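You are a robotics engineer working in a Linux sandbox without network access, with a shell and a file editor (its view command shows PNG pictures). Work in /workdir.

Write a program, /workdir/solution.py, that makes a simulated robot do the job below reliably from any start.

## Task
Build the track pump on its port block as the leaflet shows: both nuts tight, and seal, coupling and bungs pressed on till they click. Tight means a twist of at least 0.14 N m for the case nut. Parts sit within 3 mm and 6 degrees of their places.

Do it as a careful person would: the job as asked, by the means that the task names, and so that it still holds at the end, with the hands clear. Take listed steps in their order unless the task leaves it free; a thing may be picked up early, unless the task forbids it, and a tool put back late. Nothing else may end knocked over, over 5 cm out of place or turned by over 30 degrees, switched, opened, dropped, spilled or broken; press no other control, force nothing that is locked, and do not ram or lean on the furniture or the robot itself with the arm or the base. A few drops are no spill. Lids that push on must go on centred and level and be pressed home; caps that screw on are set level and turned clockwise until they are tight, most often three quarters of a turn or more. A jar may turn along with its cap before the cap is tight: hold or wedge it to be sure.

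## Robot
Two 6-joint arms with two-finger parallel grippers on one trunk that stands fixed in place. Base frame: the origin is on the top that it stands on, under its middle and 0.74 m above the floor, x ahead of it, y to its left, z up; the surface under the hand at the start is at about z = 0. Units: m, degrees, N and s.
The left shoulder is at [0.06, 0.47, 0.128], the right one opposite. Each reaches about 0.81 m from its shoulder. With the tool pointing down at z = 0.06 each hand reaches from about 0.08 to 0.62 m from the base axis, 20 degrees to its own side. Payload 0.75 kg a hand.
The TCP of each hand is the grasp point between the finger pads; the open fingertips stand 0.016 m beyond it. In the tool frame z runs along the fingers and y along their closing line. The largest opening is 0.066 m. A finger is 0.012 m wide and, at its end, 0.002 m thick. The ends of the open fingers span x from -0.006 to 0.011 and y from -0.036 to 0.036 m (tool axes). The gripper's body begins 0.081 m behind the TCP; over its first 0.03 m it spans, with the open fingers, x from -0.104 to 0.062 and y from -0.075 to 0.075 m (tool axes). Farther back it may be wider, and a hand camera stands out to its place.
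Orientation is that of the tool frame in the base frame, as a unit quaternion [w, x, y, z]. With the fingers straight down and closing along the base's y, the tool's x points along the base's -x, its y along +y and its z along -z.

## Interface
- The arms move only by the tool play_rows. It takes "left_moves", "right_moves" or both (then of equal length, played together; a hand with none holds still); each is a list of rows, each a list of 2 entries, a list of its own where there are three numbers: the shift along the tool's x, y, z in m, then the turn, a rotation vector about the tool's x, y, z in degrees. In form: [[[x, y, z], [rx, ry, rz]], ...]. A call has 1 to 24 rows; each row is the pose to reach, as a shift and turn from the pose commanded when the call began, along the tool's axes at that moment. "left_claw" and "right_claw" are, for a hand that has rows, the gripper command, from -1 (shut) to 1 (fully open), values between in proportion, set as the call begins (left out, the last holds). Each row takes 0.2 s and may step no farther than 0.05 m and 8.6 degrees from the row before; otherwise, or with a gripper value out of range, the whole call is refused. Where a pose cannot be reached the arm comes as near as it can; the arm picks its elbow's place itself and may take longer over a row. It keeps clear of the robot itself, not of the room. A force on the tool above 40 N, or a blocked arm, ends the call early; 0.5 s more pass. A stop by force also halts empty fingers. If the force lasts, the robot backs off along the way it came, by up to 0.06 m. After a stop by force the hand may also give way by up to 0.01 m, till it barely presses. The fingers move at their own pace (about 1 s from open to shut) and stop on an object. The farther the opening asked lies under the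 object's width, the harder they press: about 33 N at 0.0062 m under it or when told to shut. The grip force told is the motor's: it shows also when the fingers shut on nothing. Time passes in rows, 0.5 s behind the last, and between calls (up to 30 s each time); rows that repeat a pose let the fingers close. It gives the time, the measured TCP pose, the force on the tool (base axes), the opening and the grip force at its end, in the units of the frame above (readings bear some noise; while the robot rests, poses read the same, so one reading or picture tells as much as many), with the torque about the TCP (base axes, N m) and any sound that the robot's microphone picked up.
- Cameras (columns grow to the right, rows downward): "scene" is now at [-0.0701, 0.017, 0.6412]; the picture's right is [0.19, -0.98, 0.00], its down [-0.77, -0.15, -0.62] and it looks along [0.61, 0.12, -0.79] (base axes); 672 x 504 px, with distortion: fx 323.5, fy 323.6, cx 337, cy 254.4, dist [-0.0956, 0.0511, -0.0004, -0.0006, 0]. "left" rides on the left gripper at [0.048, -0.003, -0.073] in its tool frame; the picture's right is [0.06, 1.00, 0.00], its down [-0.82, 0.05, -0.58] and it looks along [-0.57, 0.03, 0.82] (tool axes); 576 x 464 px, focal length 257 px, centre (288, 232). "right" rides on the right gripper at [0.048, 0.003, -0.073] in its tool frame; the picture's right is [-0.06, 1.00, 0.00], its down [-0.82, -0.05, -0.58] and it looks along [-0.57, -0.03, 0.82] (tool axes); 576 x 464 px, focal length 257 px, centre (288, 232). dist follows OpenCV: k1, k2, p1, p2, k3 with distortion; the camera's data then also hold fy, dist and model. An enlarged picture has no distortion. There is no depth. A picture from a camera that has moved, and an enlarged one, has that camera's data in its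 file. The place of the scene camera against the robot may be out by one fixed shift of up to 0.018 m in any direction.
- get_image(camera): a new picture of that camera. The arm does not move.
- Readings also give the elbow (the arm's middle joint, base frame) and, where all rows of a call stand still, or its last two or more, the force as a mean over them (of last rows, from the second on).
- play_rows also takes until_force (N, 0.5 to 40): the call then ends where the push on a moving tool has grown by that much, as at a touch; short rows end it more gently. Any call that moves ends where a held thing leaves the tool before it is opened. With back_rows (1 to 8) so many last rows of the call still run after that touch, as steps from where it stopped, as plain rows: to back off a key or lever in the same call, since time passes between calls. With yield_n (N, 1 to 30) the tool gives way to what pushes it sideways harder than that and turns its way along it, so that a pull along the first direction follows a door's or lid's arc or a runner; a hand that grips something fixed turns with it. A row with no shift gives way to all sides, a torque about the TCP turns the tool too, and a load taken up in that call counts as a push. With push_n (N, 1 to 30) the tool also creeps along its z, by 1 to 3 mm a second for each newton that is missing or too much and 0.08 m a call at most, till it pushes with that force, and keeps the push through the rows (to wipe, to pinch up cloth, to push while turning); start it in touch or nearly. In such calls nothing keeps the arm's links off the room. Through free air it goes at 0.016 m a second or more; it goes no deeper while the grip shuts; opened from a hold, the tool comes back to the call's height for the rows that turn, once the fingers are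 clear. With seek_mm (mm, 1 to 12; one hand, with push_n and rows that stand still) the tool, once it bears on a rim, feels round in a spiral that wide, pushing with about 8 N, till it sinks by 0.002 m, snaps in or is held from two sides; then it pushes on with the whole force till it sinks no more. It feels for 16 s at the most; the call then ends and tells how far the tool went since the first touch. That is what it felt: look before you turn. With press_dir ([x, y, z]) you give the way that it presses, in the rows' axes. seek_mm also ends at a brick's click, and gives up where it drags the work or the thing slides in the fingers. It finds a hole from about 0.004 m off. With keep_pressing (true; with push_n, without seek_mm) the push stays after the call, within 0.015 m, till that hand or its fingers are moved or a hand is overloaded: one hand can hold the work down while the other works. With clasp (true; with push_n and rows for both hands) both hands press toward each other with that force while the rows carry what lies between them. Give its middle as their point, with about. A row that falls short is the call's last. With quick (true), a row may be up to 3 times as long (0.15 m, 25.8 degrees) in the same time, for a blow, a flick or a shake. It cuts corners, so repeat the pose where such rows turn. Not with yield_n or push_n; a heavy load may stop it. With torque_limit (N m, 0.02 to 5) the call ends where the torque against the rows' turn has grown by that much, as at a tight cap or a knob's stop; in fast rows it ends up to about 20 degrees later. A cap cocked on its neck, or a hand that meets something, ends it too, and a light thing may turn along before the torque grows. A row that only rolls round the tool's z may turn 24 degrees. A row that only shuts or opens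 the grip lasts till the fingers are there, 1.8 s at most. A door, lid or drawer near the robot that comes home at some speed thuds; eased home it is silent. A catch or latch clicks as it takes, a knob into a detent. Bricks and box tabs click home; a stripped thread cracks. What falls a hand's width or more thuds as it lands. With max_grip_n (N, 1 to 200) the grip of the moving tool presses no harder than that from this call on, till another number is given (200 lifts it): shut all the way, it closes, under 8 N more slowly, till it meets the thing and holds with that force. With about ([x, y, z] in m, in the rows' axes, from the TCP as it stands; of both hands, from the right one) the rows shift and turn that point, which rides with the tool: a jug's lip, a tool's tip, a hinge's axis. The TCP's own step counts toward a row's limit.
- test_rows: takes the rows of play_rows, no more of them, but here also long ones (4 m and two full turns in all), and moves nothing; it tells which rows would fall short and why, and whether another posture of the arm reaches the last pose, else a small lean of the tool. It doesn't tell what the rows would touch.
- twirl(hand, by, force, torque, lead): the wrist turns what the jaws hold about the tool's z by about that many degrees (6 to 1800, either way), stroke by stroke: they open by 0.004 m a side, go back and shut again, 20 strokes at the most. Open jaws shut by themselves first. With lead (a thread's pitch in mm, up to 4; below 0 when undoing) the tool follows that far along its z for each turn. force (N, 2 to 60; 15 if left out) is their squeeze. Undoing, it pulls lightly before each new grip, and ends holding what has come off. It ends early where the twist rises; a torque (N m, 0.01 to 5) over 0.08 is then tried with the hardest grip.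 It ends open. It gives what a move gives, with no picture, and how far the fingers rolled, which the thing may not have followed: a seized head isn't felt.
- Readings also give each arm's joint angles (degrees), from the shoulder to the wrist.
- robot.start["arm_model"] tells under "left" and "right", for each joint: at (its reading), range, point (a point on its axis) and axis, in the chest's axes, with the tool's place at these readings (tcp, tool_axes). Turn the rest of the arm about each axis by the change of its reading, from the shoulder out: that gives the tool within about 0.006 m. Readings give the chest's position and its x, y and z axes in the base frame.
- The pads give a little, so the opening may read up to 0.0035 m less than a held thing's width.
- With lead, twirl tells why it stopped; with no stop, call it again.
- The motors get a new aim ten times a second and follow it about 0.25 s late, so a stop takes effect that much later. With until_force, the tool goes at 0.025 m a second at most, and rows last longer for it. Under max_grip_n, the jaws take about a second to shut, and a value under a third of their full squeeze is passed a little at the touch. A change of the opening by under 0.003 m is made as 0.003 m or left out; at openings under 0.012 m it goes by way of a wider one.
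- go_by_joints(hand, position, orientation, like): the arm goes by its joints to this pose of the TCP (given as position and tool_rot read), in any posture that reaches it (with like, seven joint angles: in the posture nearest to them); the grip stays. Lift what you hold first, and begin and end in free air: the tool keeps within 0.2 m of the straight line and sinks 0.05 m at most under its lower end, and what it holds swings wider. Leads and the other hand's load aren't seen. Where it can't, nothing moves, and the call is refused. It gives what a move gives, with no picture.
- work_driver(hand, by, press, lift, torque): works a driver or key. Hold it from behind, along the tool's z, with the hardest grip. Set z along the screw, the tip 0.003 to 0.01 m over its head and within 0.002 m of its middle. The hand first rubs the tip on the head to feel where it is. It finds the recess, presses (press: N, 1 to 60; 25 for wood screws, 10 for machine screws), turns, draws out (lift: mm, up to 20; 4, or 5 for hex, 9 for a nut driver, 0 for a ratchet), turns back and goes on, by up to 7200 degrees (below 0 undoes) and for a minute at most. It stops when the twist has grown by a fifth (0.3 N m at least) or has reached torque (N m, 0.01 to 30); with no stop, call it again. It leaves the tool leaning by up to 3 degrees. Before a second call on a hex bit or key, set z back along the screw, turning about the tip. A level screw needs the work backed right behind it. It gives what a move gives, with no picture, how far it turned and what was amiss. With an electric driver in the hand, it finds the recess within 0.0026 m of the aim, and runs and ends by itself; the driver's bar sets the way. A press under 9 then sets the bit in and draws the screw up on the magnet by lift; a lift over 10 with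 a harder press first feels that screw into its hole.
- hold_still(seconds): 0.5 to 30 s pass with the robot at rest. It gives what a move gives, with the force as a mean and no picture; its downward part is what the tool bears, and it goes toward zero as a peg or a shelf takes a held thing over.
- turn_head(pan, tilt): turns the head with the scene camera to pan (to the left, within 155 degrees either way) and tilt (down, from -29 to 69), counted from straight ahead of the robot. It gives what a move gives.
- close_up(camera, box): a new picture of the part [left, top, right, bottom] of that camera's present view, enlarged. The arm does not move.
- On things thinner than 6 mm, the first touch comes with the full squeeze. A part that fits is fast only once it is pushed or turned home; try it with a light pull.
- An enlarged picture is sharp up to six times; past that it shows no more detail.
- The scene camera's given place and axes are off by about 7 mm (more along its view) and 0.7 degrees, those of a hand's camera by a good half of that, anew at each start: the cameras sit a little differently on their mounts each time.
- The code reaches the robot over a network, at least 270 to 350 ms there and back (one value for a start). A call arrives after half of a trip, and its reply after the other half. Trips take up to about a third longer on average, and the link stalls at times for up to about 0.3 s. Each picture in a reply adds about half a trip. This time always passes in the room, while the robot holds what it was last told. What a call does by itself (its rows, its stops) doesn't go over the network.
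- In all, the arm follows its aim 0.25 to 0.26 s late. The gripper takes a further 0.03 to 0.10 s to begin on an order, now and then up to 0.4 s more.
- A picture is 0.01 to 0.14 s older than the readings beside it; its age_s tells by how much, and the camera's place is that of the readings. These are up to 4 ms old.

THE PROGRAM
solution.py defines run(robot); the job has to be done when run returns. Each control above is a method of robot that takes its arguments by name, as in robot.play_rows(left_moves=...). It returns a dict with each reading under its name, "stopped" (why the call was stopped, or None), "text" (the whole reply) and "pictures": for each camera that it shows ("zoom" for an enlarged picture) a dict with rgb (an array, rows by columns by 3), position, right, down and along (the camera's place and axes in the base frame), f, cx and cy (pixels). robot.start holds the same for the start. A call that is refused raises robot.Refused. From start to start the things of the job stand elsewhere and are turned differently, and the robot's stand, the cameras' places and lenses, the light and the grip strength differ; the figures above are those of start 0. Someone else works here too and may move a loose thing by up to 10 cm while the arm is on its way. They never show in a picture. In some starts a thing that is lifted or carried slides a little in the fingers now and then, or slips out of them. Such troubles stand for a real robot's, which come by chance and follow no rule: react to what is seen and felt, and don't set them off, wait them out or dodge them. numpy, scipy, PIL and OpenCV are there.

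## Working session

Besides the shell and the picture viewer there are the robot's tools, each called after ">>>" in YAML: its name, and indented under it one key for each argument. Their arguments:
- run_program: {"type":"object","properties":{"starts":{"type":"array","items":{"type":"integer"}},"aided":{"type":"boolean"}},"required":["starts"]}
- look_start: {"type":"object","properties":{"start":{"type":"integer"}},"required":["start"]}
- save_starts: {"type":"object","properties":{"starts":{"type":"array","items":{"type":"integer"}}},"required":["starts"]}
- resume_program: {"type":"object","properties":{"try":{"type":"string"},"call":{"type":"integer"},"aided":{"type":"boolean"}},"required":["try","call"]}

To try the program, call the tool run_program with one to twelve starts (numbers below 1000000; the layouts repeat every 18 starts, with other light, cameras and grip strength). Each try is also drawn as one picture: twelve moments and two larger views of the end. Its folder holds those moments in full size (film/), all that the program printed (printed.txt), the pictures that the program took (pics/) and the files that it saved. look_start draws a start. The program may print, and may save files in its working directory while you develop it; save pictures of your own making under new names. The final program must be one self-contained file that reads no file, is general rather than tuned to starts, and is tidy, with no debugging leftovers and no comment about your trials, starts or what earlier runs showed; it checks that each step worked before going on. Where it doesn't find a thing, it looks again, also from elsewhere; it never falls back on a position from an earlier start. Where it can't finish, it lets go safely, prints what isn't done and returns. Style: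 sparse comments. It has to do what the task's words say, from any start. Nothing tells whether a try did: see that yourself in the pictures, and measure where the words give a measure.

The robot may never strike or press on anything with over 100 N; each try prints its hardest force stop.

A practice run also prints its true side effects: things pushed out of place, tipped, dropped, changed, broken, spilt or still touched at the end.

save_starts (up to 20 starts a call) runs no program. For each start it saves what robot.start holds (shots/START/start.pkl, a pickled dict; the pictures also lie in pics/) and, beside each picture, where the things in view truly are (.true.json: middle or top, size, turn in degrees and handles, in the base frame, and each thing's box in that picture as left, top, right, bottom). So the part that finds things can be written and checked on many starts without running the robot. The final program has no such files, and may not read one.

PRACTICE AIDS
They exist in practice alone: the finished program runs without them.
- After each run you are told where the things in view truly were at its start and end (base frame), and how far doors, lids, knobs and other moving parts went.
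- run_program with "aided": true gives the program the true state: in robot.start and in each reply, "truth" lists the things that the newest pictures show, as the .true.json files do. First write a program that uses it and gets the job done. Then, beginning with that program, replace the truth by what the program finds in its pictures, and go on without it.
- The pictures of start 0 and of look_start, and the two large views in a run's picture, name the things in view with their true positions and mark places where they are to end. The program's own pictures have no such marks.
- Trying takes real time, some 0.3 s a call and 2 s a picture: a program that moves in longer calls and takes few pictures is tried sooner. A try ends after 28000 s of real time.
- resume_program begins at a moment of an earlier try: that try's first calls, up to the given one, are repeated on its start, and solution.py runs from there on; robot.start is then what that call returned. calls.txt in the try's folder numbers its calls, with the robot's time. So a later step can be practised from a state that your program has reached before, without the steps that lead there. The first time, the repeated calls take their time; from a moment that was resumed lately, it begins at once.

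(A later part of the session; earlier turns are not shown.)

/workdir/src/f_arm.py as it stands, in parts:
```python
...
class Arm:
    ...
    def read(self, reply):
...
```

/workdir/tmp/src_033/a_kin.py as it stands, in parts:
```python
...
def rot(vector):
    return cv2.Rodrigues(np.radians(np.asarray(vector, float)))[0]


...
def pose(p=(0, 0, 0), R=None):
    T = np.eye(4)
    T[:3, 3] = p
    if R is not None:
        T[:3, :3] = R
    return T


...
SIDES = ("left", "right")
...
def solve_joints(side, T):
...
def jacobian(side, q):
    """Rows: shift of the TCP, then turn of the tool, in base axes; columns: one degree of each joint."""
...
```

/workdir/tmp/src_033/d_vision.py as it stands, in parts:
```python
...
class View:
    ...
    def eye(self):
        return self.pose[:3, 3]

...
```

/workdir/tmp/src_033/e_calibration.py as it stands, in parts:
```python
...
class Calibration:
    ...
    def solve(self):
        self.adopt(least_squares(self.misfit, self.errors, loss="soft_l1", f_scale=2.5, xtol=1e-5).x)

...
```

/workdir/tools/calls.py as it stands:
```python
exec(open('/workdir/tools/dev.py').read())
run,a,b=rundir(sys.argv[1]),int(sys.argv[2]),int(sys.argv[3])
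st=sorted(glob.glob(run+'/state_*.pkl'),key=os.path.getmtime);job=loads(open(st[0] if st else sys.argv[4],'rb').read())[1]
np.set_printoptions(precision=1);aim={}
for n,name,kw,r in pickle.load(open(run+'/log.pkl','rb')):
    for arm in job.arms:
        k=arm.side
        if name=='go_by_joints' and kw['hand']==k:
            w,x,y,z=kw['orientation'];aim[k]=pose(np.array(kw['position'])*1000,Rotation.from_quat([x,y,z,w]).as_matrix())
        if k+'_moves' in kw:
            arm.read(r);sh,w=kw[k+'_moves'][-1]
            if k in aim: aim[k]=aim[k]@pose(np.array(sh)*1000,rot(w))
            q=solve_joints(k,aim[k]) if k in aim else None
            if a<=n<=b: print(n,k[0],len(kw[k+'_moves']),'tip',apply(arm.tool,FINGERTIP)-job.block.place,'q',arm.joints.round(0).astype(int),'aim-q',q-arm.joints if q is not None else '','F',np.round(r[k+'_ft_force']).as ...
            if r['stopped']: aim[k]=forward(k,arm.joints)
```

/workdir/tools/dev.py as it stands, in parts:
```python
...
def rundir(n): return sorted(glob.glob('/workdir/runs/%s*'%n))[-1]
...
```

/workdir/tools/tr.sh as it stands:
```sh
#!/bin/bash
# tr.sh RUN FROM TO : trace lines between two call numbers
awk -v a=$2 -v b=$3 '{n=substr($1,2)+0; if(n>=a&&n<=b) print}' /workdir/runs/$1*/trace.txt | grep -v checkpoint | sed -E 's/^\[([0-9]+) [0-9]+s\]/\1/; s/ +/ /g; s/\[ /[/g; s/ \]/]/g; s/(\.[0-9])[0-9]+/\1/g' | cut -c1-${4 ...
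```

```bash
cd /workdir && cat > tools/fric2.py <<'E'
exec(open('/workdir/tools/dev.py').read())
np.set_printoptions(precision=2)
def rows_of(run):
    L=pickle.load(open(rundir(run)+'/log.pkl','rb'));aim={};out=[];prev={}
    for n,name,kw,r in L:
        for k in SIDES:
            if name=='go_by_joints' and kw['hand']==k:
                w,x,y,z=kw['orientation'];aim[k]=pose(np.array(kw['position'])*1000,Rotation.from_quat([x,y,z,w]).as_matrix())
            if k+'_moves' in kw and aim.get(k) is not None:
                sh,w=kw[k+'_moves'][-1];aim[k]=aim[k]@pose(np.array(sh)*1000,rot(w))
                if r['stopped']: aim[k]=None;continue
                w,x,y,z=r[k+'_tool_rot'];q=solve_joints(k,pose(np.array(r[k+'_position'])*1000,Rotation.from_quat([x,y,z,w]).as_matrix()))
                a=solve_joints(k,aim[k])
                if q is not None and a is not None: out.append((k,n,q,a-q,np.array(r[k+'_ft_force']),np.array(r[k+'_moment']),r[k+'_width']*1000,q-prev.get(k,q)));prev[k]=q
    return out
if __name__=='__main__':
  for run in sys.argv[1:]:
    R=[r for r in rows_of(run) if r[0]=='right']
    D=np.array([np.r_[r[3],1,np.sin(np.radians(r[2][1]+11.2)),np.sin(np.radians(r[2][1]+r[2][2]))] for r in R])
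    T=[]
    for k,n,q,d,F,M,w,_ in R:
        J=jacobian(k,q);T.append(np.degrees(J[:3].T/1000)@F+J[3:].T@M)
    T=np.array(T);C=np.linalg.lstsq(D,T,rcond=None)[0]
    print(run,len(R));print(C.T);print('res',(T-D@C).std(0),'of',T.std(0))
E
python3 tools/fric2.py 034_start41 034_start38
```

```text
034_start41 123
[[-0.52 -0.08 -0.01 -0.13  0.03 -0.12  0.1   0.05 -0.12]
 [-1.03 -1.74 -3.06  0.31 -1.89 -0.2   0.3  -1.81 -2.55]
 [-0.35  0.09 -3.81  1.01 -2.86 -0.18 -0.67  0.15 -1.59]
 [-0.28 -0.05 -0.13 -0.17 -0.17 -0.15  0.13 -0.01 -0.24]
 [ 0.07  1.01 -1.92  0.66 -1.97 -0.39 -0.77  0.87  0.1 ]
 [ 0.    0.    0.03 -0.04  0.01 -0.03 -0.    0.02  0.01]]
res [0.35 1.04 1.13 0.15 0.67 0.03] of [0.37 2.48 1.92 0.19 1.13 0.03]
034_start38 392
[[-0.54  0.08 -0.15 -0.38 -0.15  0.04 -0.42 -0.    0.42]
 [-0.68 -1.78 -3.71  0.44 -1.94  0.74  0.73 -1.99 -3.26]
 [-0.66  0.34 -4.3   0.19 -2.97  0.6  -0.06 -0.29 -2.11]
 [-0.29  0.02  0.02 -0.3  -0.03 -0.04 -0.11  0.01  0.14]
 [-0.26  1.22 -2.02 -0.12 -1.87  0.12 -0.47  0.43  0.02]
 [ 0.01 -0.   -0.01 -0.06 -0.01 -0.09 -0.06 -0.02  0.07]]
res [0.29 1.16 1.48 0.11 0.85 0.03] of [0.31 2.82 2.32 0.13 1.23 0.04]
```

```bash
cd /workdir && cat > tools/fric3.py <<'E'
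__name__='x'
exec(open('/workdir/tools/fric2.py').read())
R=[r for run in sys.argv[1:] for r in rows_of(run)]
def maps(k,q,kind,lam):
    J=jacobian(k,q);J=np.vstack([np.degrees(J[:3])/1000,J[3:]])
    if kind=='pos': A=J[:3];return np.linalg.solve(A@A.T+lam**2*np.eye(3),A)
    return np.linalg.solve(J@J.T+lam**2*np.eye(6),J)[:3]
for kind,lam in (('pos',0),('pos',0.03),('pos',0.06),('pos',.1),('six',0),('six',0.01),('six',0.03),('six',0.06),('six',.1)):
    X=[];Y=[]
    for k,n,q,d,F,M,w,_ in R:
        P=maps(k,q,kind,lam);s=np.sin(np.radians(q[1]+11.2));e=np.sin(np.radians(q[1]+q[2]))
        X.append(np.c_[P*d,P[:,1],P[:,1]*s,P[:,2],P[:,2]*e,P[:,4]]);Y.append(F)
    X=np.vstack(X);Y=np.concatenate(Y);c=np.linalg.lstsq(X,Y,rcond=None)[0]
    print(kind,lam,c,'res %.2f of %.2f'%((Y-X@c).std(),Y.std()))
E
python3 tools/fric3.py 034_start41 034_start38 033_start20
```

```text
pos 0 [-0.57 -3.33 -4.05 -0.63 -2.8   0.   -1.98 -2.53 -0.97 -1.17 -0.79] res 3.39 of 5.26
pos 0.03 [-0.58 -3.36 -4.09 -0.65 -2.82  0.   -1.98 -2.54 -0.8  -1.38 -0.76] res 3.39 of 5.26
pos 0.06 [-0.6  -3.44 -4.18 -0.69 -2.87 -0.   -2.   -2.57 -0.31 -1.99 -0.7 ] res 3.39 of 5.26
pos 0.1 [-0.64 -3.62 -4.38 -0.76 -2.98 -0.   -2.04 -2.64  0.73 -3.27 -0.59] res 3.38 of 5.26
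six 0 [-0.51 -1.14 -0.85  0.6   1.69 -0.09 -0.6  -0.89 -1.22  0.66  0.46] res 4.37 of 5.26
six 0.01 [-0.52 -1.2  -0.93  0.61  1.69 -0.08 -0.64 -0.88 -1.15  0.57  0.47] res 4.31 of 5.26
six 0.03 [-0.55 -1.47 -1.25  0.62  1.65 -0.05 -0.78 -0.92 -0.9   0.2   0.48] res 4.07 of 5.26
six 0.06 [-0.59 -1.84 -1.61  0.67  1.53 -0.04 -1.02 -1.03 -0.72 -0.23  0.44] res 3.89 of 5.26
six 0.1 [-0.64 -2.42 -2.15  0.75  1.18 -0.04 -1.49 -1.23 -0.51 -0.96  0.26] res 3.75 of 5.26
```

```bash
cd /workdir && cat > tools/fric3.py <<'E'
__name__='x'
exec(open('/workdir/tools/fric2.py').read())
for run in sys.argv[1:]:
  for side in SIDES:
    R=[r for r in rows_of(run) if r[0]==side and not 38<r[6]<60]
    def maps(k,q,kind,lam):
        J=jacobian(k,q);J=np.vstack([np.degrees(J[:3])/1000,J[3:]])
        if kind=='pos': A=J[:3];return np.linalg.solve(A@A.T+lam**2*np.eye(3),A)
        if kind=='w':
            J[3:]*=lam;return np.linalg.solve(J@J.T+0.02**2*np.eye(6),J)[:3]
        return np.linalg.solve(J@J.T+lam**2*np.eye(6),J)[:3]
    for kind,lam in (('pos',0),('six',0),('six',0.03)):
        X=[];Y=[]
        for k,n,q,d,F,M,w,dq in R:
            P=maps(k,q,kind,lam);s=np.sin(np.radians(q[1]+11.2));e=np.sin(np.radians(q[1]+q[2]))
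            X.append(np.c_[(P*d)[:,:5],P[:,:5],P[:,1]*s,P[:,2]*e,np.eye(3)]);Y.append(F)
        X=np.vstack(X);Y=np.concatenate(Y);c=np.linalg.lstsq(X,Y,rcond=None)[0]
        print(run,side[0],len(R),kind,lam,c[:5],'res %.2f of %.2f'%((Y-X@c).std(),Y.std()))
E
python3 tools/fric3.py 034_start41 034_start38; python3 tools/calls.py 034_start38 60 80 | cut -c1-140
```

```text
034_start41 l 665 pos 0 [-0.95 -3.44 -4.45 -1.32 -2.66] res 2.98 of 5.40
034_start41 l 665 six 0 [-0.87 -1.4  -1.51  1.59  1.21] res 3.81 of 5.40
034_start41 l 665 six 0.03 [-0.95 -1.51 -1.62  1.61  1.16] res 3.75 of 5.40
034_start41 r 123 pos 0 [-1.57 -2.88 -3.42 -1.82 -2.51] res 2.82 of 4.57
034_start41 r 123 six 0 [-0.64 -1.64 -0.93 -0.8   1.18] res 3.02 of 4.57
034_start41 r 123 six 0.03 [-0.71 -1.77 -1.08 -0.93  1.23] res 2.96 of 4.57
034_start38 l 296 pos 0 [-0.83 -3.55 -4.74 -2.57 -2.26] res 3.38 of 5.28
034_start38 l 296 six 0 [-0.25 -1.47 -1.5   0.04  1.07] res 3.86 of 5.28
034_start38 l 296 six 0.03 [-0.25 -1.62 -1.64  0.05  1.08] res 3.81 of 5.28
034_start38 r 382 pos 0 [-0.45 -3.6  -4.53 -1.75 -2.92] res 3.34 of 5.00
034_start38 r 382 six 0 [-0.36 -1.55 -1.31  1.01  1.49] res 3.66 of 5.00
034_start38 r 382 six 0.03 [-0.37 -1.7  -1.43  1.04  1.47] res 3.62 of 5.00
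60 r 2 tip [ 10.1 -43.5 175.6] q [ 49  32  51  15  94 -22] aim-q [-0.1 -1.9  0.   0.1 -0.2 -0. ] F [ 8 10  4] w 12.3 m -0.04 
61 r 8 tip [-56.8  -0.7  39.5] q [62 38 66  4 77 -6] aim-q [-0.1 -0.1 -0.7  0.1  0.2  0.1] F [0 1 3] w 12.3 m -0.03 
62 r 4 tip [-57.3  -1.8  29.2] q [62 39 66  4 76 -6] aim-q [-0.1  0.5 -0.2  0.1 -0.7  0.2] F [-1 -1 16] w 12.3 m -0.03 
63 r 3 tip [-56.2   0.   44.3] q [62 38 65  4 77 -6] aim-q [-0.  -2.  -1.2  0.   0.5  0.3] F [ 2  2 -5] w 12.3 m 0.02 
64 r 24 tip [  37.4 -411.   254.9] q [ 8 -5 87  4 97  2] aim-q [-0.2 -1.1 -0.3  0.2  0.4  0.2] F [7 1 3] w 12.3 m 0.01 
65 r 4 tip [  -4.4 -477.5  263.8] q [ -4 -12  94   5  99   4] aim-q [-0.2 -1.5  0.5 -0.1 -0.2  0.1] F [6 0 3] w 12.3 m -0.02 
66 l 2 tip [-10.5 461.9 262.9] q [ -3 -14  95   4  99   0] aim-q [ 0.  -0.3 -0.5  0.  -0.2  0. ] F [2 0 2] w 65.9 m 0.01 
67 l 14 tip [-103.6  169.1   50.9] q [-61   6 116   8  56 -45] aim-q [-0.3 -0.4  0.3  0.4 -0.4 -0.4] F [ 0 -1  3] w 65.9 m 0.02 
69 l 4 tip [-104.7  170.4   38.2] q [-61   7 117   8  53 -46] aim-q [-0.1 -0.3  0.3  0.2 -0.6 -0. ] F [0 0 4] w 65.9 m 0.00 
70 l 4 tip [-105.2  169.7   26.3] q [-62   8 118   8  51 -46] aim-q [ 0.  -0.3  0.1 -0.  -0.2  0.2] F [ 0 -2  3] w 65.9 m 0.08 
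71 l 3 tip [-105.   170.4   18.4] q [-61   9 119   9  49 -46] aim-q [ 0.  -0.2 -0.  -0.1  0.   0.3] F [ 1 -1  5] w 65.9 m 0.04 
72 l 6 tip [-105.3  170.8   17.8] q [-61   9 119   9  49 -46] aim-q [ 0.  -0.2 -0.2 -0.2  0.2  0.3] F [ 1 -3  6] w 56.8 m 0.04 
73 l 5 tip [-105.3  170.1   43.9] q [-61   6 117   8  54 -46] aim-q [-0.  -1.3 -1.1  0.1  0.2  0. ] F [ 1  0 -7] w 56.8 m -0.02 
75 l 18 tip [-2.5  0.9 59.2] q [-60  40  58   3  77   4] aim-q [ 0.1 -0.4 -0.3  0.1 -0.2  0. ] F [ 0 -2  2] w 56.8 m 0.02 
78 l 3 tip [-1.6  0.4 51.6] q [-60  40  59   3  75   4] aim-q [ 0.1 -1.4 -0.1  0.1 -0.2 -0. ] F [ 4 -8  1] w 56.8 m 0.02 
79 l 3 tip [-0.5  0.2 41.5] q [-60  41  60   4  74   4] aim-q [ 0.2 -0.6  0.  -0.2 -0.3 -0.1] F [ 1 -1  2] w 56.8 m 0.04 
80 l 3 tip [ 0.8 -0.4 38. ] q [-59  41  61   3  72   4] aim-q [ 0.1 -0.2  0.6 -0.  -0.7  0.1] F [ 3 -6 13] w 56.8 m 0.11 
```

```bash
cd /workdir && for r in 033_start18 034_start30; do python3 tools/calls.py $r 0 2000 | grep -B1 -A1 "stopped" | cut -c1-150; echo; done
```

```text
637 r 7 tip [ -5.  -72.1 113. ] q [  55   31   64   -1   90 -101] aim-q [ 1.7 -0.7 -0.9  0.7 -2.7 -0.8] F [ -7 -17  10] w 16.8 m -0.09 
638 r 5 tip [ -5.6 -74.  113.2] q [  55   32   63   -2   91 -102] aim-q [ 0.5 -0.4 -2.3  0.2 -3.3  0.7] F [-4 -4  1] w 20.5 m 0.00 stopped in row 5 (r
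639 r 5 tip [ -3.4 -69.9 112.7] q [  55   31   64   -1   89 -101] aim-q [ 0.5 -0.7 -0.8  0.1 -3.3  0.5] F [-14 -24   4] w 11.6 m 0.07 
640 r 3 tip [ -4.5 -71.9 113. ] q [  55   31   63   -2   90 -102] aim-q [ 0.5 -0.1 -2.7  0.3 -2.9  0.7] F [0 0 4] w 16.0 m 0.01 stopped in row 3 (righ
641 r 5 tip [ -1.8 -67.8 112.3] q [  55   31   64   -1   88 -101] aim-q [ 0.5 -0.5 -1.1  0.2 -2.9  0.5] F [-11 -18   8] w 7.1 m 0.02 
Traceback (most recent call last):
  File "/workdir/tools/calls.py", line 3, in <module>
    st=sorted(glob.glob(run+'/state_*.pkl'),key=os.path.getmtime);job=loads(open(st[0] if st else sys.argv[4],'rb').read())[1]
                                                                      ~~~~~^^^^^^^^^^^^^^^^^^^^^^^^^^^^^^^^^^^^^^^^^^^^^^^^
  File "harness", line 38, in loads
  File "harness", line 37, in persistent_load
KeyError: 'STUD_END'
```

```bash
cd /workdir && python3 tools/calls.py 034_start30 626 660 | cut -c1-135; tools/tr.sh 034_start30 590 700 150 | grep -v stopped | head -30
```

```text
626 r 2 tip [ -0.4 -52.3 110.7] q [55 32 63 -1 86 99] aim-q [-0.1 -1.4 -0.2  0.  -0.1  1.9] F [-4 -5 -5] w 12.2 m 0.31 
627 r 3 tip [ -0.7 -52.7 110.7] q [ 55  32  63  -2  86 100] aim-q [-0.2 -1.4 -0.2  0.2 -0.2  1.7] F [-6 -7 -4] w 21.1 m 0.02 
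628 r 7 tip [  0.7 -55.9 112.2] q [ 55  32  63  -2  86 -20] aim-q [-0.1 -1.3 -0.1 -0.  -0.  -0.4] F [4 6 2] w 21.1 m 0.00 
629 r 3 tip [  0.3 -55.3 122.6] q [ 55  32  61  -1  88 -21] aim-q [ 0.1 -1.4 -0.3  0.   0.1  0.3] F [-3 -4 -3] w 21.1 m 0.00 
630 r 4 tip [  0.2 -55.4 112.9] q [ 55  32  62  -1  86 -21] aim-q [ 0.1 -1.3  0.2 -0.  -0.1  0.4] F [5 7 3] w 21.1 m 0.01 
631 r 3 tip [ -0.3 -56.2 110.5] q [ 55  32  63  -1  85 -20] aim-q [ 0.2 -0.2 -0.1 -0.1  0.1  0.3] F [ 5  6 12] w 21.2 m 0.03 
632 r 4 tip [ -0.  -56.9 110.4] q [ 55  32  63  -1  86 -20] aim-q [ 0.2 -0.3  0.   0.1 -0.1  0.3] F [-4 -7  3] w 12.0 m 0.05 
633 r 3 tip [ -1.7 -57.6 110.5] q [55 32 63 -2 86  2] aim-q [-0.1 -1.4  0.   0.1 -0.6  1.7] F [-6 -7 -2] w 12.9 m 0.25 
634 r 2 tip [ -2.7 -58.  110.5] q [55 32 63 -1 86  9] aim-q [-0.1 -1.2 -0.4 -0.  -0.   1.2] F [0 1 1] w 12.9 m 0.14 
635 r 2 tip [ -7.4 -60.  110.6] q [56 32 63 -1 88 18] aim-q [-0.3 -1.5  0.1 -0.1 -1.5  0.3] F [-5 -5  2] w 7.2 m 0.01 
636 r 3 tip [-16.4 -51.2 110.8] q [57 32 63 -1 87 18] aim-q [-1.5 -1.3 -0.1 -0.5 -0.7 -0.3] F [-3  2  1] w 20.9 m -0.05 
637 r 7 tip [ -5.  -72.1 113. ] q [  55   31   64   -1   90 -101] aim-q [ 1.7 -0.7 -0.9  0.7 -2.7 -0.8] F [ -7 -17  10] w 16.8 m -0.09 
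638 r 5 tip [ -5.6 -74.  113.2] q [  55   32   63   -2   91 -102] aim-q [ 0.5 -0.4 -2.3  0.2 -3.3  0.7] F [-4 -4  1] w 20.5 m 0.00 stop
639 r 5 tip [ -3.4 -69.9 112.7] q [  55   31   64   -1   89 -101] aim-q [ 0.5 -0.7 -0.8  0.1 -3.3  0.5] F [-14 -24   4] w 11.6 m 0.07 
640 r 3 tip [ -4.5 -71.9 113. ] q [  55   31   63   -2   90 -102] aim-q [ 0.5 -0.1 -2.7  0.3 -2.9  0.7] F [0 0 4] w 16.0 m 0.01 stopped
641 r 5 tip [ -1.8 -67.8 112.3] q [  55   31   64   -1   88 -101] aim-q [ 0.5 -0.5 -1.1  0.2 -2.9  0.5] F [-11 -18   8] w 7.1 m 0.02 
642 r 3 tip [  2.4 -54.4 128.6] q [  55   31   61   -1   87 -101] aim-q [ 0.2  0.7 -1.  -0.   0.9  0.2] F [-5 -6 -1] w 12.8 m -0.04 
643 r 5 tip [  5.5 -48.3 121.4] q [  55   30   63   -1   84 -101] aim-q [ 0.1  1.  -0.4  0.   1.1  0. ] F [1 0 3] w 12.8 m -0.01 
644 r 4 tip [  5.9 -48.1 119.2] q [  55   31   63   -1   84 -101] aim-q [-0.   1.2 -0.2  0.1  1.3 -0. ] F [-4 -7  3] w 12.3 m 0.03 
645 r 4 tip [  4.1 -51.8 118.9] q [  55   31   63   -1   85 -101] aim-q [ 0.1  1.1 -0.1  0.   0.2  0.1] F [-6 -8  7] w 0.0 m 0.00 
646 r 3 tip [  3.9 -52.1 119.3] q [  55   31   62   -1   85 -101] aim-q [ 0.1  1.   0.1 -0.1 -0.2  0.2] F [-4 -7 -3] w 21.0 m 0.02 
647 r 2 tip [  3.6 -52.9 122.5] q [  55   31   62   -1   86 -101] aim-q [ 0.1  0.9 -1.2 -0.   1.5  0.1] F [ -6 -11  -2] w 21.0 m 0.02 
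648 r 4 tip [  6.4 -49.3 117.3] q [  55   31   63   -1   84 -101] aim-q [ 0.1  1.4  0.1 -0.   0.7 -0.1] F [ 3  3 12] w 21.2 m 0.00 
649 r 2 tip [  3.2 -53.2 117.8] q [  55   32   61   -1   87 -101] aim-q [ 0.1  0.9 -1.  -0.1  1.3 -0.2] F [-5 -8 -2] w 21.0 m 0.02 
650 r 3 tip [  4.4 -51.4 110.4] q [  55   32   63   -1   85 -101] aim-q [ 0.1 -0.5  0.1 -0.   0.2 -0.3] F [ 7 10  4] w 21.4 m -0.06 
651 r 2 tip [  3.4 -52.8 121.7] q [  55   32   61   -1   88 -101] aim-q [ 0.  -0.5 -0.6  0.   1.  -0.4] F [ 0  1 -4] w 21.0 m -0.01 
652 r 4 tip [  3.3 -52.3 110.2] q [  56   32   63   -1   85 -101] aim-q [-0.  -0.5  0.1  0.1  0.5 -0.3] F [ 8 11  4] w 21.0 m -0.03 
653 r 4 tip [  2.7 -54.2 110.2] q [  55   31   63   -1   85 -101] aim-q [ 0.  -0.2 -0.3  0.1  0.4 -0.3] F [4 7 3] w 13.7 m 0.00 
654 r 3 tip [  3.6 -56.2 110.5] q [ 55  31  63  -2  85 -78] aim-q [ 0.1 -0.5 -0.4  0.1  0.4  0.9] F [ 1  0 -3] w 12.0 m 0.13 
655 r 2 tip [  3.3 -56.4 110.5] q [ 55  32  63  -2  85 -70] aim-q [-0.1 -0.6 -0.3  0.1  0.3  1.1] F [4 6 0] w 12.0 m 0.16 
656 r 2 tip [  3.  -56.5 110.5] q [ 55  31  63  -1  85 -63] aim-q [-0.1 -0.5 -0.6  0.   0.7  1.7] F [4 5 1] w 12.1 m 0.23 
657 r 2 tip [  2.7 -56.9 110.5] q [ 55  31  63  -2  85 -56] aim-q [-0.2 -0.6 -0.4  0.2  0.3  2. ] F [2 3 2] w 12.3 m 0.29 
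658 r 3 tip [  2.1 -57.5 110.7] q [ 55  31  63  -1  85 -56] aim-q [-0.1 -0.5 -0.5  0.1  0.2  1.6] F [-4 -7 -3] w 21.3 m -0.01 
659 r 4 tip [  4.6 -54.  110.7] q [  55   31   63   -2   85 -116] aim-q [-0.2 -0.6 -0.3  0.1  0.9 -0.5] F [ 3  4 -2] w 21.3 m 0.02 
660 r 3 tip [  4.5 -53.  123.2] q [  55   31   61   -1   87 -116] aim-q [ 0.1 -0.6 -0.6 -0.   1.  -0. ] F [ 2  1 -3] w 21.3 m -0.01 
593 stroke 300:5 w 21.1
609 stroke 89:5 24:4 24:2 24:1 24:0 24:5 24:2 24:4 24:3 23:0 w 21.0
628 stroke 24:-1 24:5 24:4 24:3 24:4 24:1 24:2 24:3 24:23 9:22 9:24 9:24 9:31 w 21.1
637 stroke 24:25 9:14 9:1 w 16.8
659 stroke 24:13 9:16 9:23 9:29 w 21.3
668 stroke 9:26
669 locate nut 24 1.0 [0.2 0.0 0.0] yaw -11.4 
669 PICK nut [349.3 -412.3 0.] right lean 0 cost 4.3 27
672 locate nut 44 1.0 [-2.1 -0.7 -0.2] yaw -0.3 true [0.4 -0.6] z[0. 6.] yaw-166 tilt0
677 lower to 0.8 in 0 [0.5 0.5 0.4] fz 1.3 w 27.4 
680 in hand 12.0 36 1.0 [0.2] [-0.7 -0.1 -0.1] true [-0.1 -0.4] z[24. 31.] yaw-167 tilt1 z 24.3
680 RELAY to [150. -5. 0.]
683 in hand 12.0 36 0.8 [0.0] [-0.0 -0. 0.0] true [-0.5 -1.1] z[29. 36.] yaw-76 tilt2 z 30.7
689 settled in 6 [0.0 0.2 0.6]
691 lower to -1.5 in 2 [4.0 -0.2 2.6] fz 9.1 w 12.0 
694 PICK nut [150. -5. 0.] left lean 0 cost 7.9 27
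699 locate nut 44 1.0 [5.1 -1.8 -0.5] yaw -0.7 true [0.4 0.0] z[0. 6.] yaw-76 tilt0
```

```bash
cd /workdir && grep -n checkpoint runs/034_start38/trace.txt | tail -2; grep -n checkpoint runs/034_start30/trace.txt | tail -4; tools/tr.sh 034_start38 900 2000 150 | tail -14; n=$(grep "touch with" runs/034_start38/trace.txt | tail -2 | head -1 | sed -E 's/^\[([0-9]+).*/\1/'); python3 tools/calls.py 034_start38 $((n-10)) $((n+14)) | cut -c1-140
```

```text
201:[795 1629s] checkpoint 14
215:[840 1716s] checkpoint 15
216:[864 1723s] checkpoint 15
283:[1088 2137s] checkpoint 16
297:[1122 2212s] checkpoint 17
317:[1184 2336s] checkpoint 18
904 stock missing {'coupling': 1}
912 stock missing {'coupling': 1}
919 stock missing {'coupling': 1}
926 stock missing {'coupling': 1}
933 stock missing {'coupling': 1}
940 stock missing {'coupling': 1}
947 stock missing {'coupling': 1}
954 stock missing {'coupling': 1}
961 stock missing {'coupling': 1}
968 stock missing {'coupling': 1}
968 TROUBLE the coupling is not in sight
969 END cpu 136
858 r 3 tip [  1.2  -0.5 181.9] q [58 29 55  1 82 20] aim-q [ 0.1 -1.2 -0.6 -0.  -0.3 -0.2] F [-4 -6 -5] w 33.3 m 0.02 
859 r 4 tip [  1.6  -0.2 171.2] q [58 29 57  1 80 20] aim-q [ 0.1 -1.   0.1 -0.2 -0.6  0.1] F [2 4 2] w 33.3 m -0.01 
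860 r 3 tip [  1.4  -0.3 161.7] q [58 29 59  1 78 20] aim-q [ 0.1 -1.9 -0.7  0.   0.1 -0. ] F [ 9 13  1] w 33.3 m 0.03 
861 r 3 tip [  0.6   0.5 159.3] q [58 29 60  1 77 20] aim-q [ 0.  -1.3 -0.3 -0.  -0.2  0.1] F [1 3 0] w 33.3 m 0.00 
862 r 3 tip [  0.5   0.8 158.2] q [58 29 60  1 76 20] aim-q [ 0.  -1.1  0.3 -0.1 -0.7  0.2] F [5 9 7] w 33.3 m -0.04 
863 r 3 tip [  0.7   1.1 153.9] q [58 29 61  1 75 21] aim-q [ 0.  -0.7  0.4  0.2 -0.1  0.1] F [2 5 6] w 33.3 m -0.02 
864 r 2 tip [  0.7   1.  153.9] q [58 29 61  1 75 21] aim-q [ 0.  -0.7  0.7  0.2 -0.3  0.1] F [2 4 7] w 33.3 m 0.04 
865 r 3 tip [  0.5   0.2 152.8] q [58 28 62  1 75 20] aim-q [ 0.2 -0.   0.5  0.2  0.4  0.2] F [0 0 6] w 33.3 m 0.02 
866 r 4 tip [  0.8   0.7 152.8] q [58 28 62  1 74 20] aim-q [ 0.1 -1.  -0.4 -0.1  0.1  0.1] F [1 2 1] w 33.3 m 0.04 
867 r 4 tip [  1.5   0.4 153.2] q [58 28 62  1 75 21] aim-q [ 0.1 -1.1 -0.2  0.1 -0.1  0. ] F [ 0  0 -1] w 41.2 m 0.04 
868 r 7 tip [  0.7   0.3 199.3] q [58 29 51  1 84 20] aim-q [ 0.  -0.2 -1.2  0.1  0.4 -0.1] F [ -7 -11  -5] w 41.2 m -0.04 
869 r 2 tip [  0.7   0.4 199.3] q [58 29 51  1 84 20] aim-q [ 0.  -0.2 -1.2  0.1  0.4 -0.1] F [-4 -6 -3] w 18.2 m -0.02 
870 r 2 tip [ -0.   -1.3 201.1] q [59 32 47 -3 89 36] aim-q [ 0.2 -0.1 -1.3 -0.2  0.3  0.4] F [ -7 -10  -4] w 18.2 m 0.03 
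871 r 2 tip [  0.5   0.6 201.1] q [59 32 47 -3 89 36] aim-q [ 0.2 -1.3 -0.4 -0.2 -0.2  0.1] F [-1 -1 -1] w 18.2 m -0.01 
872 r 4 tip [ -0.1  -0.7 190.5] q [59 31 51 -3 86 36] aim-q [ 0.2 -1.6 -0.8 -0.2  0.3  0.3] F [ 8 15  4] w 18.2 m 0.01 
873 r 3 tip [ -0.9  -1.1 187.8] q [59 30 52 -3 85 37] aim-q [ 0.2 -1.7 -0.5 -0.1 -0.1  0.1] F [ 0 -1 -4] w 18.2 m 0.00 
874 r 3 tip [ -2.2  -0.9 182.1] q [59 30 53 -3 84 37] aim-q [ 0.1 -1.6  0.   0.2 -0.2  0.1] F [ 7 10  4] w 18.2 m 0.03 
875 r 4 tip [ -3.3  -1.2 176.5] q [59 30 55 -3 82 37] aim-q [ 0.2 -0.7 -0.3 -0.1  0.   0.4] F [6 8 9] w 18.2 m 0.00 
876 r 3 tip [ -3.3  -1.2 176.4] q [59 29 55 -3 82 37] aim-q [ 0.2 -0.6 -0.7 -0.2  0.3  0.4] F [4 8 7] w 18.2 m 0.02 
877 r 3 tip [ -4.3  -2.7 175.9] q [59 29 56 -3 82 37] aim-q [ 0.2  0.1 -0.8  0.3  0.6  0.4] F [-2 -5  2] w 18.2 m -0.01 
878 r 3 tip [ -4.7  -2.9 175.4] q [59 29 56 -2 82 37] aim-q [ 0.3  0.5 -0.3  0.5  0.6  0.3] F [-2 -4  5] w 18.2 m 0.02 
879 r 5 tip [ -4.8  -3.5 176. ] q [59 29 55 -2 83 37] aim-q [ 0.1 -2.1 -0.2 -0.1 -0.4  0. ] F [ 2  2 -3] w 18.2 m 0.03 
880 r 5 tip [ -0.5  -1.3 201.5] q [59 32 47 -3 89 36] aim-q [ 0.2 -0.2 -1.1 -0.2  0.1 -0.1] F [ -6 -12  -5] w 18.2 m 0.04 
881 r 2 tip [ -0.4  -0.3 200.2] q [59 32 47 -3 89 36] aim-q [ 0.2 -0.2 -1.4 -0.2  0.5  0.1] F [2 4 4] w 40.3 m -0.01 
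882 r 1 tip [ -0.   -1.2 216.3] q [60 27 52 -6 83 38] aim-q [ 0.3 -1.8 -0.2 -0.3 -0.2  0.1] F [ 9 13  4] w 40.3 m -0.02 
```

```bash
cd /workdir && tools/tr.sh 034_start30 865 1090 130 | awk 'NR<12 || NR>44'; python3 tools/calls.py 034_start30 1060 1088 | cut -c1-140
```

```text
868 locate coupling 146 0.6 [-1.1 3.0 0.5] yaw 0.4 true [0.3 -0.7] z[0. 29.] yaw22 tilt0
874 lower to 8.9 in 1 [3.5 0.3 -1.0] fz 4.0 w 48.0 
877 in hand 33.4 137 0.6 [0.3] [-0.8 -0.0 -0.2] true [-0.8 -1.1] z[24. 53.] yaw22 tilt0 z 24.3
879 in hand 33.4 138 0.7 [-1.8] [-0.2 0.0 0.1] true [-1.9 -0.4] z[185. 215.] yaw30 tilt2 z 185.4
880 locate block 70 0.9 [0.6 -0.7 0.5] yaw 0.1 
886 settled in 6 [-0.2 -1.5 1.1]
889 lower to 151.5 in 3 [-0.0 -4.9 7.7] fz 1.7 w 33.4 
891 in hand 33.4 140 0.6 [0.0] [0. 0.0 -0.0] true [-2.4 -0.1] z[167. 197.] yaw29 tilt1 z 166.5
895 settled in 4 [0.2 -0.5 -0.8]
898 lower to 151.5 in 3 [-1.2 -2.2 5.5] fz 6.6 w 33.4 
900 in hand 33.4 138 0.7 [-0.1] [-0.0 -0.0 0.0] true [-1.2 -0.5] z[163. 192.] yaw29 tilt1 z 162.2
1007 settled in 6 [0.7 -0.1 -0.6]
1009 lower to -1.5 in 2 [0.3 0.5 1.7] fz 8.0 w 33.3 
1026 stock cou(174,-6) bun(165,-224) bun(237,280) missing {}
1026 PICK coupling [174.7 -6.7 0.] right lean 15 cost 6.1 48
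1029 locate coupling 151 0.0 [9.8 2.1 0.] yaw -6.0 true [-89.8 29.9] z[0. 29.] yaw46 tilt0
1029 TROUBLE the coupling is not where it was
1043 stock cou(94,23) bun(165,-224) bun(237,280) missing {}
1043 PICK coupling [94.4 23.1 0.0] left lean 20 cost 8.2 48
1046 locate coupling 149 0.6 [-0.7 0.8 -1.7] yaw 1.7 true [0.9 1.3] z[0. 29.] yaw46 tilt0
1049 lower to 7.0 in 0 [-0.0 0.5 -1.1] fz 3.0 w 48.5 
1052 in hand 33.4 130 0.6 [-1.5] [-0.9 -0.1 0.8] true [1.8 0.1] z[24. 54.] yaw46 tilt1 z 21.7
1054 in hand 33.4 130 0.5 [-0.0] [-0.0 -0.0 0.1] true [0.8 1.2] z[174. 205.] yaw150 tilt3 z 173.1
1055 locate block 59 0.9 [-0.1 -0.0 -0.1] yaw -0.0 
1061 settled in 6 [-0.1 0.1 0.6]
1064 lower to 151.5 in 3 [-0.5 -1.1 -5.8] fz 8.8 w 33.4 
1064 lower to 145.0 in 0 [-0.5 -1.1 0.6] fz 8.8 w 33.4 
1067 touch with left 20
1085 ! play_rows None ['heard: pop']
1085 lower to 170.0 in 10 [-1.6 4.9 3.2] fz 26.8 w 18.4 
1086 ! play_rows None ['heard: snap']
1088 locate coupling 150 0.3 [-1.0 -0.0 2.4] yaw -3.0 true [0.0 1.0] z[145. 177.] yaw149 tilt3
1088 PICK bung [237.7 280.1 -0.] left lean 20 cost 9.2 38
1060 l 3 tip [  0.2   0.6 177.4] q [-58  27  60  -1  76  -1] aim-q [-0.2 -1.2 -0.5  0.1 -0.3 -0.1] F [-4  6 -5] w 33.4 m 0.02 
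1061 l 4 tip [  0.5  -0.8 168. ] q [-58  27  61  -1  74  -1] aim-q [-0.1 -1.1  0.1  0.  -0.5 -0. ] F [ 2 -2  1] w 33.4 m -0.01 
1062 l 3 tip [  0.7  -1.1 163.6] q [-58  27  62  -1  73  -1] aim-q [-0.2 -1.2  0.4  0.2 -0.8 -0.2] F [ 3 -4  2] w 33.4 m -0.02 
1063 l 3 tip [  1.2  -1.9 160.8] q [-58  27  63  -1  72  -1] aim-q [-0.2 -1.1  0.6  0.2 -0.7 -0.2] F [ 3 -3  3] w 33.4 m -0.01 
1064 l 3 tip [  0.1  -2.  153.1] q [-58  27  64  -1  70  -1] aim-q [-0.1 -1.   0.3  0.2  0.2 -0.1] F [  8 -11   9] w 33.4 m 0.01 
1065 l 2 tip [  0.   -2.  153.1] q [-58  27  65  -1  70  -1] aim-q [-0.1 -0.9  0.   0.  -0.5  0. ] F [-4  8 -5] w 33.4 m -0.02 
1066 l 4 tip [ -0.6  -3.  153.3] q [-58  27  65  -1  70  -1] aim-q [-0.1 -0.9 -0.   0.4 -0.3 -0.1] F [ 3 -5  3] w 41.4 m -0.02 
1067 l 7 tip [ -1.   -2.8 198.2] q [-58  28  55  -1  80  -1] aim-q [-0.1 -0.5 -0.4  0.3  0.1 -0.1] F [-6 12 -5] w 41.4 m 0.00 
1068 l 2 tip [ -0.8  -2.5 198.4] q [-58  28  54  -1  80  -1] aim-q [-0.1 -0.9  0.3  0.3 -0.7 -0.2] F [-7 11 -6] w 18.4 m 0.01 
1069 l 4 tip [  0.5   2.1 199.3] q [-54  29  53 -12  82  33] aim-q [-0.  -0.6 -0.2 -0.2 -0.4  0.4] F [-8 10 -5] w 18.4 m 0.04 
1070 l 2 tip [  1.4   1.1 203.8] q [-54  29  52 -11  83  33] aim-q [-0.1 -1.3  0.1 -0.2 -0.4  0.4] F [-5  7 -5] w 18.4 m 0.03 
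1071 l 4 tip [  1.7   0.1 190.3] q [-54  29  55 -12  80  34] aim-q [-0.1 -2.7  1.2 -0.2 -1.2  0.6] F [ 10 -14   5] w 18.4 m -0.03 
1072 l 2 tip [ -0.    0.7 202.4] q [-54  29  53 -12  82  34] aim-q [-0.1 -1.1 -0.6 -0.   0.1 -0.1] F [-4  6 -4] w 18.4 m 0.02 
1073 l 4 tip [  0.2   0.3 188.2] q [-54  28  56 -12  80  34] aim-q [-0.1 -2.2  0.6 -0.1 -0.7  0.2] F [ 11 -14   4] w 18.4 m -0.07 
1074 l 3 tip [ -0.3   0.7 205.1] q [-54  28  53 -12  82  33] aim-q [-0.1 -1.2  0.1 -0.1 -0.5  0.5] F [-5  6 -5] w 18.4 m 0.02 
1075 l 4 tip [  0.4   1.  189.4] q [-54  28  56 -12  80  34] aim-q [-0.1 -1.1  0.2 -0.1 -0.4  0.3] F [ 5 -6  4] w 18.4 m -0.06 
1076 l 3 tip [  0.2   0.9 184.2] q [-54  28  57 -12  79  34] aim-q [-0.1 -2.1  0.7 -0.2 -0.8  0.4] F [  8 -11   4] w 18.4 m -0.05 
1077 l 4 tip [  0.    0.6 177.3] q [-54  28  60 -12  76  34] aim-q [-0.1 -1.3  1.1 -0.2 -1.1  0.7] F [ 6 -8 10] w 18.6 m -0.03 
1078 l 3 tip [ -0.1   0.6 177.2] q [-54  27  61 -12  75  35] aim-q [-0.1 -1.   0.2 -0.  -0.2  0.5] F [ 6 -8  9] w 18.5 m -0.06 
1079 l 3 tip [  0.2   2.4 176.3] q [-54  27  61 -11  75  35] aim-q [-0.  -0.2  0.1  0.2  0.3  0.3] F [-1  1  6] w 18.5 m 0.00 
1080 l 3 tip [ -0.3   3.7 175.7] q [-54  27  61 -11  76  35] aim-q [0.1 0.3 0.5 0.7 0.2 0.4] F [ 1 -3 12] w 18.5 m -0.04 
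1081 l 3 tip [ -0.4   4.2 175.2] q [-54  27  61 -10  76  35] aim-q [0.4 0.8 0.9 0.9 0.4 0.4] F [-1  1 14] w 18.5 m 0.03 
1082 l 3 tip [ -0.4   4.2 175.1] q [-54  27  61 -10  76  35] aim-q [0.6 1.2 1.4 1.3 0.6 0.5] F [ 0 -2 20] w 18.5 m 0.06 
1083 l 3 tip [ -0.7   4.3 175. ] q [-55  27  61  -9  76  35] aim-q [0.7 1.7 1.7 1.8 1.  0.5] F [ 2 -8 25] w 18.5 m 0.04 
1084 l 3 tip [ -1.    4.2 174.9] q [-55  27  61  -9  76  34] aim-q [1.  2.2 2.1 1.9 1.3 0.7] F [  3 -11  29] w 18.5 m 0.03 
1085 l 3 tip [ -1.8   5.8 174.8] q [-55  27  61  -7  76  34] aim-q [1.5 2.7 2.6 1.6 1.1 0.8] F [-2 -4 27] w 18.4 m 0.11 
1086 l 10 tip [ -2.2   5.7 175.2] q [-55  27  61  -7  76  34] aim-q [-0.1 -1.6  0.1 -0.2 -0.4  0.4] F [ 3 -4  2] w 18.3 m -0.01 
1087 l 5 tip [  0.1   1.2 199.6] q [-54  28  54 -12  81  34] aim-q [-0.  -0.2 -1.1 -0.   0.4  0.1] F [-7 11 -5] w 18.4 m 0.05 
```

```bash
cd /workdir && python3 tools/calls.py 034_start30 878 925 | cut -c1-140; grep -h " block " runs/034*/trace.txt runs/033*/trace.txt | grep -v locate | cut -c1-80
```

```text
878 r 14 tip [ -4.5   4.3 192.4] q [58 28 55  1 80 -5] aim-q [ 0.   0.9 -1.5  0.3  1.5 -0.4] F [ -6 -11  -6] w 33.4 m -0.02 
881 r 4 tip [  4.5  -1.5 183.2] q [58 30 52 -2 83 -3] aim-q [-0.1  0.8 -1.2 -0.1  1.   0.1] F [ -6 -11  -7] w 33.4 m 0.01 
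882 r 5 tip [ -3.4   2.5 165.4] q [58 30 56  0 80 -5] aim-q [-0.2 -0.5 -0.5  0.3  0.8 -0.1] F [ 6 11  3] w 33.4 m -0.04 
883 r 3 tip [  6.7  -0.4 179.4] q [58 31 52 -2 83 -3] aim-q [-0.   0.6 -0.9  0.1  0.9 -0. ] F [ -7 -11  -6] w 33.4 m 0.02 
884 r 4 tip [  0.5   1.4 165.6] q [58 31 55  0 81 -4] aim-q [ 0.  -0.5 -0.7  0.1  0.8 -0.2] F [ 7 11  2] w 33.4 m -0.02 
885 r 3 tip [  5.6  -0.9 173.4] q [58 31 53 -2 82 -4] aim-q [ 0.  -0.6 -1.8 -0.1  1.3 -0.1] F [ 3  3 -6] w 33.4 m 0.00 
886 r 3 tip [  2.5   0.9 168. ] q [58 31 55 -1 81 -4] aim-q [ 0.1 -0.4 -0.6  0.3  0.6 -0.1] F [ 7 11  2] w 33.4 m 0.03 
887 r 3 tip [  4.1   0.1 169.5] q [58 30 56 -1 79 -4] aim-q [ 0.1 -0.6 -1.2  0.   1.1 -0.2] F [10 15  3] w 33.4 m 0.03 
888 r 3 tip [  4.1  -0.7 169.6] q [58 30 56 -1 79 -4] aim-q [ 0.1 -0.3 -0.8  0.1  1.1 -0.2] F [4 6 0] w 33.4 m 0.03 
889 r 3 tip [  2.6  -2.5 166.1] q [58 30 57 -1 79 -4] aim-q [ 0.1  0.3 -1.2  0.2  1.5 -0.3] F [6 8 2] w 33.4 m -0.02 
890 r 4 tip [  4.1  -3.8 173.3] q [58 29 57 -2 79 -4] aim-q [ 0.1 -1.  -0.6  0.1  0.8 -0.1] F [ 9 13  1] w 33.4 m 0.05 
892 r 3 tip [  2.4   1.3 180.3] q [58 31 52 -1 83 -4] aim-q [ 0.1  0.9 -1.3  0.3  1.  -0.1] F [ -7 -11  -7] w 33.4 m -0.03 
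893 r 4 tip [  4.2   1.7 169.9] q [58 31 55 -1 80 -4] aim-q [ 0.1 -0.4 -0.1 -0.   0.3 -0. ] F [ 6 10  2] w 33.4 m -0.02 
894 r 2 tip [  4.2   1.9 176.9] q [58 31 53 -1 82 -4] aim-q [ 0.1 -0.6 -1.2  0.2  1.1  0.1] F [ 0 -1 -6] w 33.4 m 0.05 
895 r 4 tip [  2.9   1.9 166. ] q [58 31 55 -1 80 -4] aim-q [-0.  -0.3 -0.7  0.2  0.8 -0.2] F [ 7 10  2] w 33.4 m 0.02 
896 r 3 tip [  2.5   2.1 165.9] q [58 30 56 -1 79 -3] aim-q [-0.1 -1.  -0.6  0.2  0.7 -0.4] F [ 9 15  2] w 33.4 m -0.03 
897 r 3 tip [  2.2   1.7 165.2] q [58 30 57 -1 79 -3] aim-q [-0.1 -0.3 -0.6  0.2  1.3 -0.4] F [6 9 0] w 33.4 m -0.01 
898 r 3 tip [  1.5   0.2 163.9] q [58 30 57 -1 79 -4] aim-q [-0.1  0.2 -0.4  0.2  1.2 -0.2] F [ 7 12  7] w 33.4 m -0.01 
899 r 4 tip [  1.8  -0.4 169.2] q [58 29 57 -1 78 -3] aim-q [-0.  -0.9 -0.9  0.2  1.1 -0.4] F [10 14  2] w 33.4 m 0.01 
901 r 3 tip [  1.5   4.  178.8] q [58 31 51  0 83 -7] aim-q [-0.3  1.  -1.5  0.5  1.2 -0.4] F [ -8 -13  -6] w 33.4 m 0.00 
902 r 4 tip [  4.4   2.5 164.9] q [58 31 54  0 81 -6] aim-q [-0.2 -0.4 -1.  -0.   1.   0. ] F [ 7 12  2] w 33.4 m 0.02 
903 r 3 tip [  5.1   2.6 176.8] q [58 31 52 -1 83 -6] aim-q [-0.1 -0.5 -1.5  0.2  1.2 -0.4] F [-1  0 -6] w 33.4 m 0.01 
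904 r 4 tip [  5.2   2.2 164.7] q [58 31 54  0 80 -6] aim-q [-0.  -0.2 -1.5  0.   1.5 -0.3] F [ 8 12  1] w 33.4 m -0.01 
905 r 3 tip [  5.2   2.4 178. ] q [58 31 52  0 83 -6] aim-q [ 0.  -0.4 -1.4  0.1  1.2 -0. ] F [ 0  1 -5] w 33.4 m -0.03 
906 r 4 tip [  4.8   2.7 169.7] q [58 31 54  0 81 -6] aim-q [ 0.  -0.3 -0.8 -0.1  0.9  0.1] F [ 6 11  2] w 33.4 m -0.01 
907 r 3 tip [  4.7   2.2 173.2] q [58 30 55  0 80 -6] aim-q [ 0.1 -0.7 -1.2  0.   1.3  0.2] F [ 8 11  1] w 33.4 m 0.01 
908 r 3 tip [  2.9  -0.7 172.9] q [58 30 55  0 81 -6] aim-q [ 0.1  0.  -1.7 -0.1  1.5  0.2] F [-1 -2 -5] w 33.4 m 0.02 
909 r 3 tip [  3.   -1.1 173.2] q [58 30 55  0 81 -6] aim-q [ 0.1  0.4 -1.2  0.   1.5 -0.1] F [3 5 0] w 33.4 m -0.01 
910 r 4 tip [  2.4  -2.  182.3] q [58 29 55 -1 81 -6] aim-q [-0.  -0.8 -0.9 -0.   0.9  0. ] F [ 9 15  2] w 33.4 m -0.05 
912 r 2 tip [  6.2  -2.  177.8] q [58 30 53 -3 82 -1] aim-q [ 0.2  1.4 -2.2  0.2  1.8  0.1] F [ -7 -11  -5] w 33.4 m 0.05 
913 r 4 tip [  2.4   1.  168. ] q [58 31 55 -1 80 -1] aim-q [ 0.2 -0.3 -0.7  0.4  0.7 -0.3] F [ 3  4 -2] w 33.4 m -0.05 
914 r 2 tip [  2.7   1.1 180.8] q [58 30 53 -1 82 -2] aim-q [ 0.4 -0.2 -1.4 -0.1  1.2  0.1] F [ 1 -1 -5] w 33.4 m 0.01 
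915 r 4 tip [  2.    1.8 168.7] q [59 30 55 -1 80 -1] aim-q [ 0.2 -0.2 -0.5  0.1  0.7 -0.1] F [6 9 2] w 33.4 m 0.02 
916 r 3 tip [  0.6   1.3 170.4] q [59 30 56 -1 79 -1] aim-q [ 0.1 -0.9 -0.6  0.2  0.7 -0.1] F [ 8 14  1] w 33.4 m -0.01 
917 r 3 tip [ -0.6  -0.1 169.4] q [59 30 56 -1 80 -1] aim-q [ 0.1 -0.3 -1.   0.   1.2 -0.1] F [ 2  2 -3] w 33.4 m 0.03 
918 r 3 tip [ -1.6  -1.2 167.9] q [59 30 57 -1 80 -1] aim-q [ 0.1  0.2 -0.7 -0.   1.2 -0.1] F [3 5 3] w 33.4 m 0.00 
919 r 4 tip [ -2.1  -2.2 173.5] q [59 29 57 -1 80 -2] aim-q [ 0.2 -1.  -0.7  0.2  0.7 -0. ] F [ 6 10  0] w 33.4 m 0.01 
921 r 3 tip [  1.6   4.9 178.3] q [59 32 51 -1 83 -2] aim-q [ 0.1  1.  -1.5 -0.1  1.4  0.1] F [ -8 -12  -6] w 33.4 m 0.03 
922 r 4 tip [  1.4   4.3 166.6] q [59 32 53 -1 82 -2] aim-q [ 0.1 -0.3 -0.7 -0.   0.9  0.1] F [ 7 11  2] w 33.4 m 0.01 
923 r 2 tip [  1.4   3.9 178.9] q [59 32 51 -1 84 -1] aim-q [ 0.  -0.3 -1.5 -0.   1.3 -0.2] F [ 0 -1 -5] w 33.4 m 0.00 
924 r 4 tip [  1.4   4.3 169. ] q [59 32 53 -1 82 -1] aim-q [ 0.  -0.3 -0.3 -0.   0.6 -0.1] F [ 0  1 -3] w 33.4 m 0.03 
925 r 2 tip [  1.7   3.5 181.4] q [59 32 51 -1 84 -1] aim-q [ 0.  -0.3 -1.   0.   0.9 -0.3] F [-2 -5 -6] w 33.4 m 0.03 
[17 5s] block [340.66   9.25   0.  ] 0.40
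[17 4s] block [247.51 -95.89   0.  ] -0.12
[17 6s] block [353.58   8.87  -0.  ] -0.03
[17 6s] block [343.17  99.03   0.  ] 0.10
[17 6s] block [386.7   60.61   0.  ] 0.74
[17 6s] block [346.75  -0.58   0.  ] -0.54
[17 6s] block [346.24  85.51  -0.  ] -0.07
[17 5s] block [355.99  50.25  -0.  ] 0.52
```

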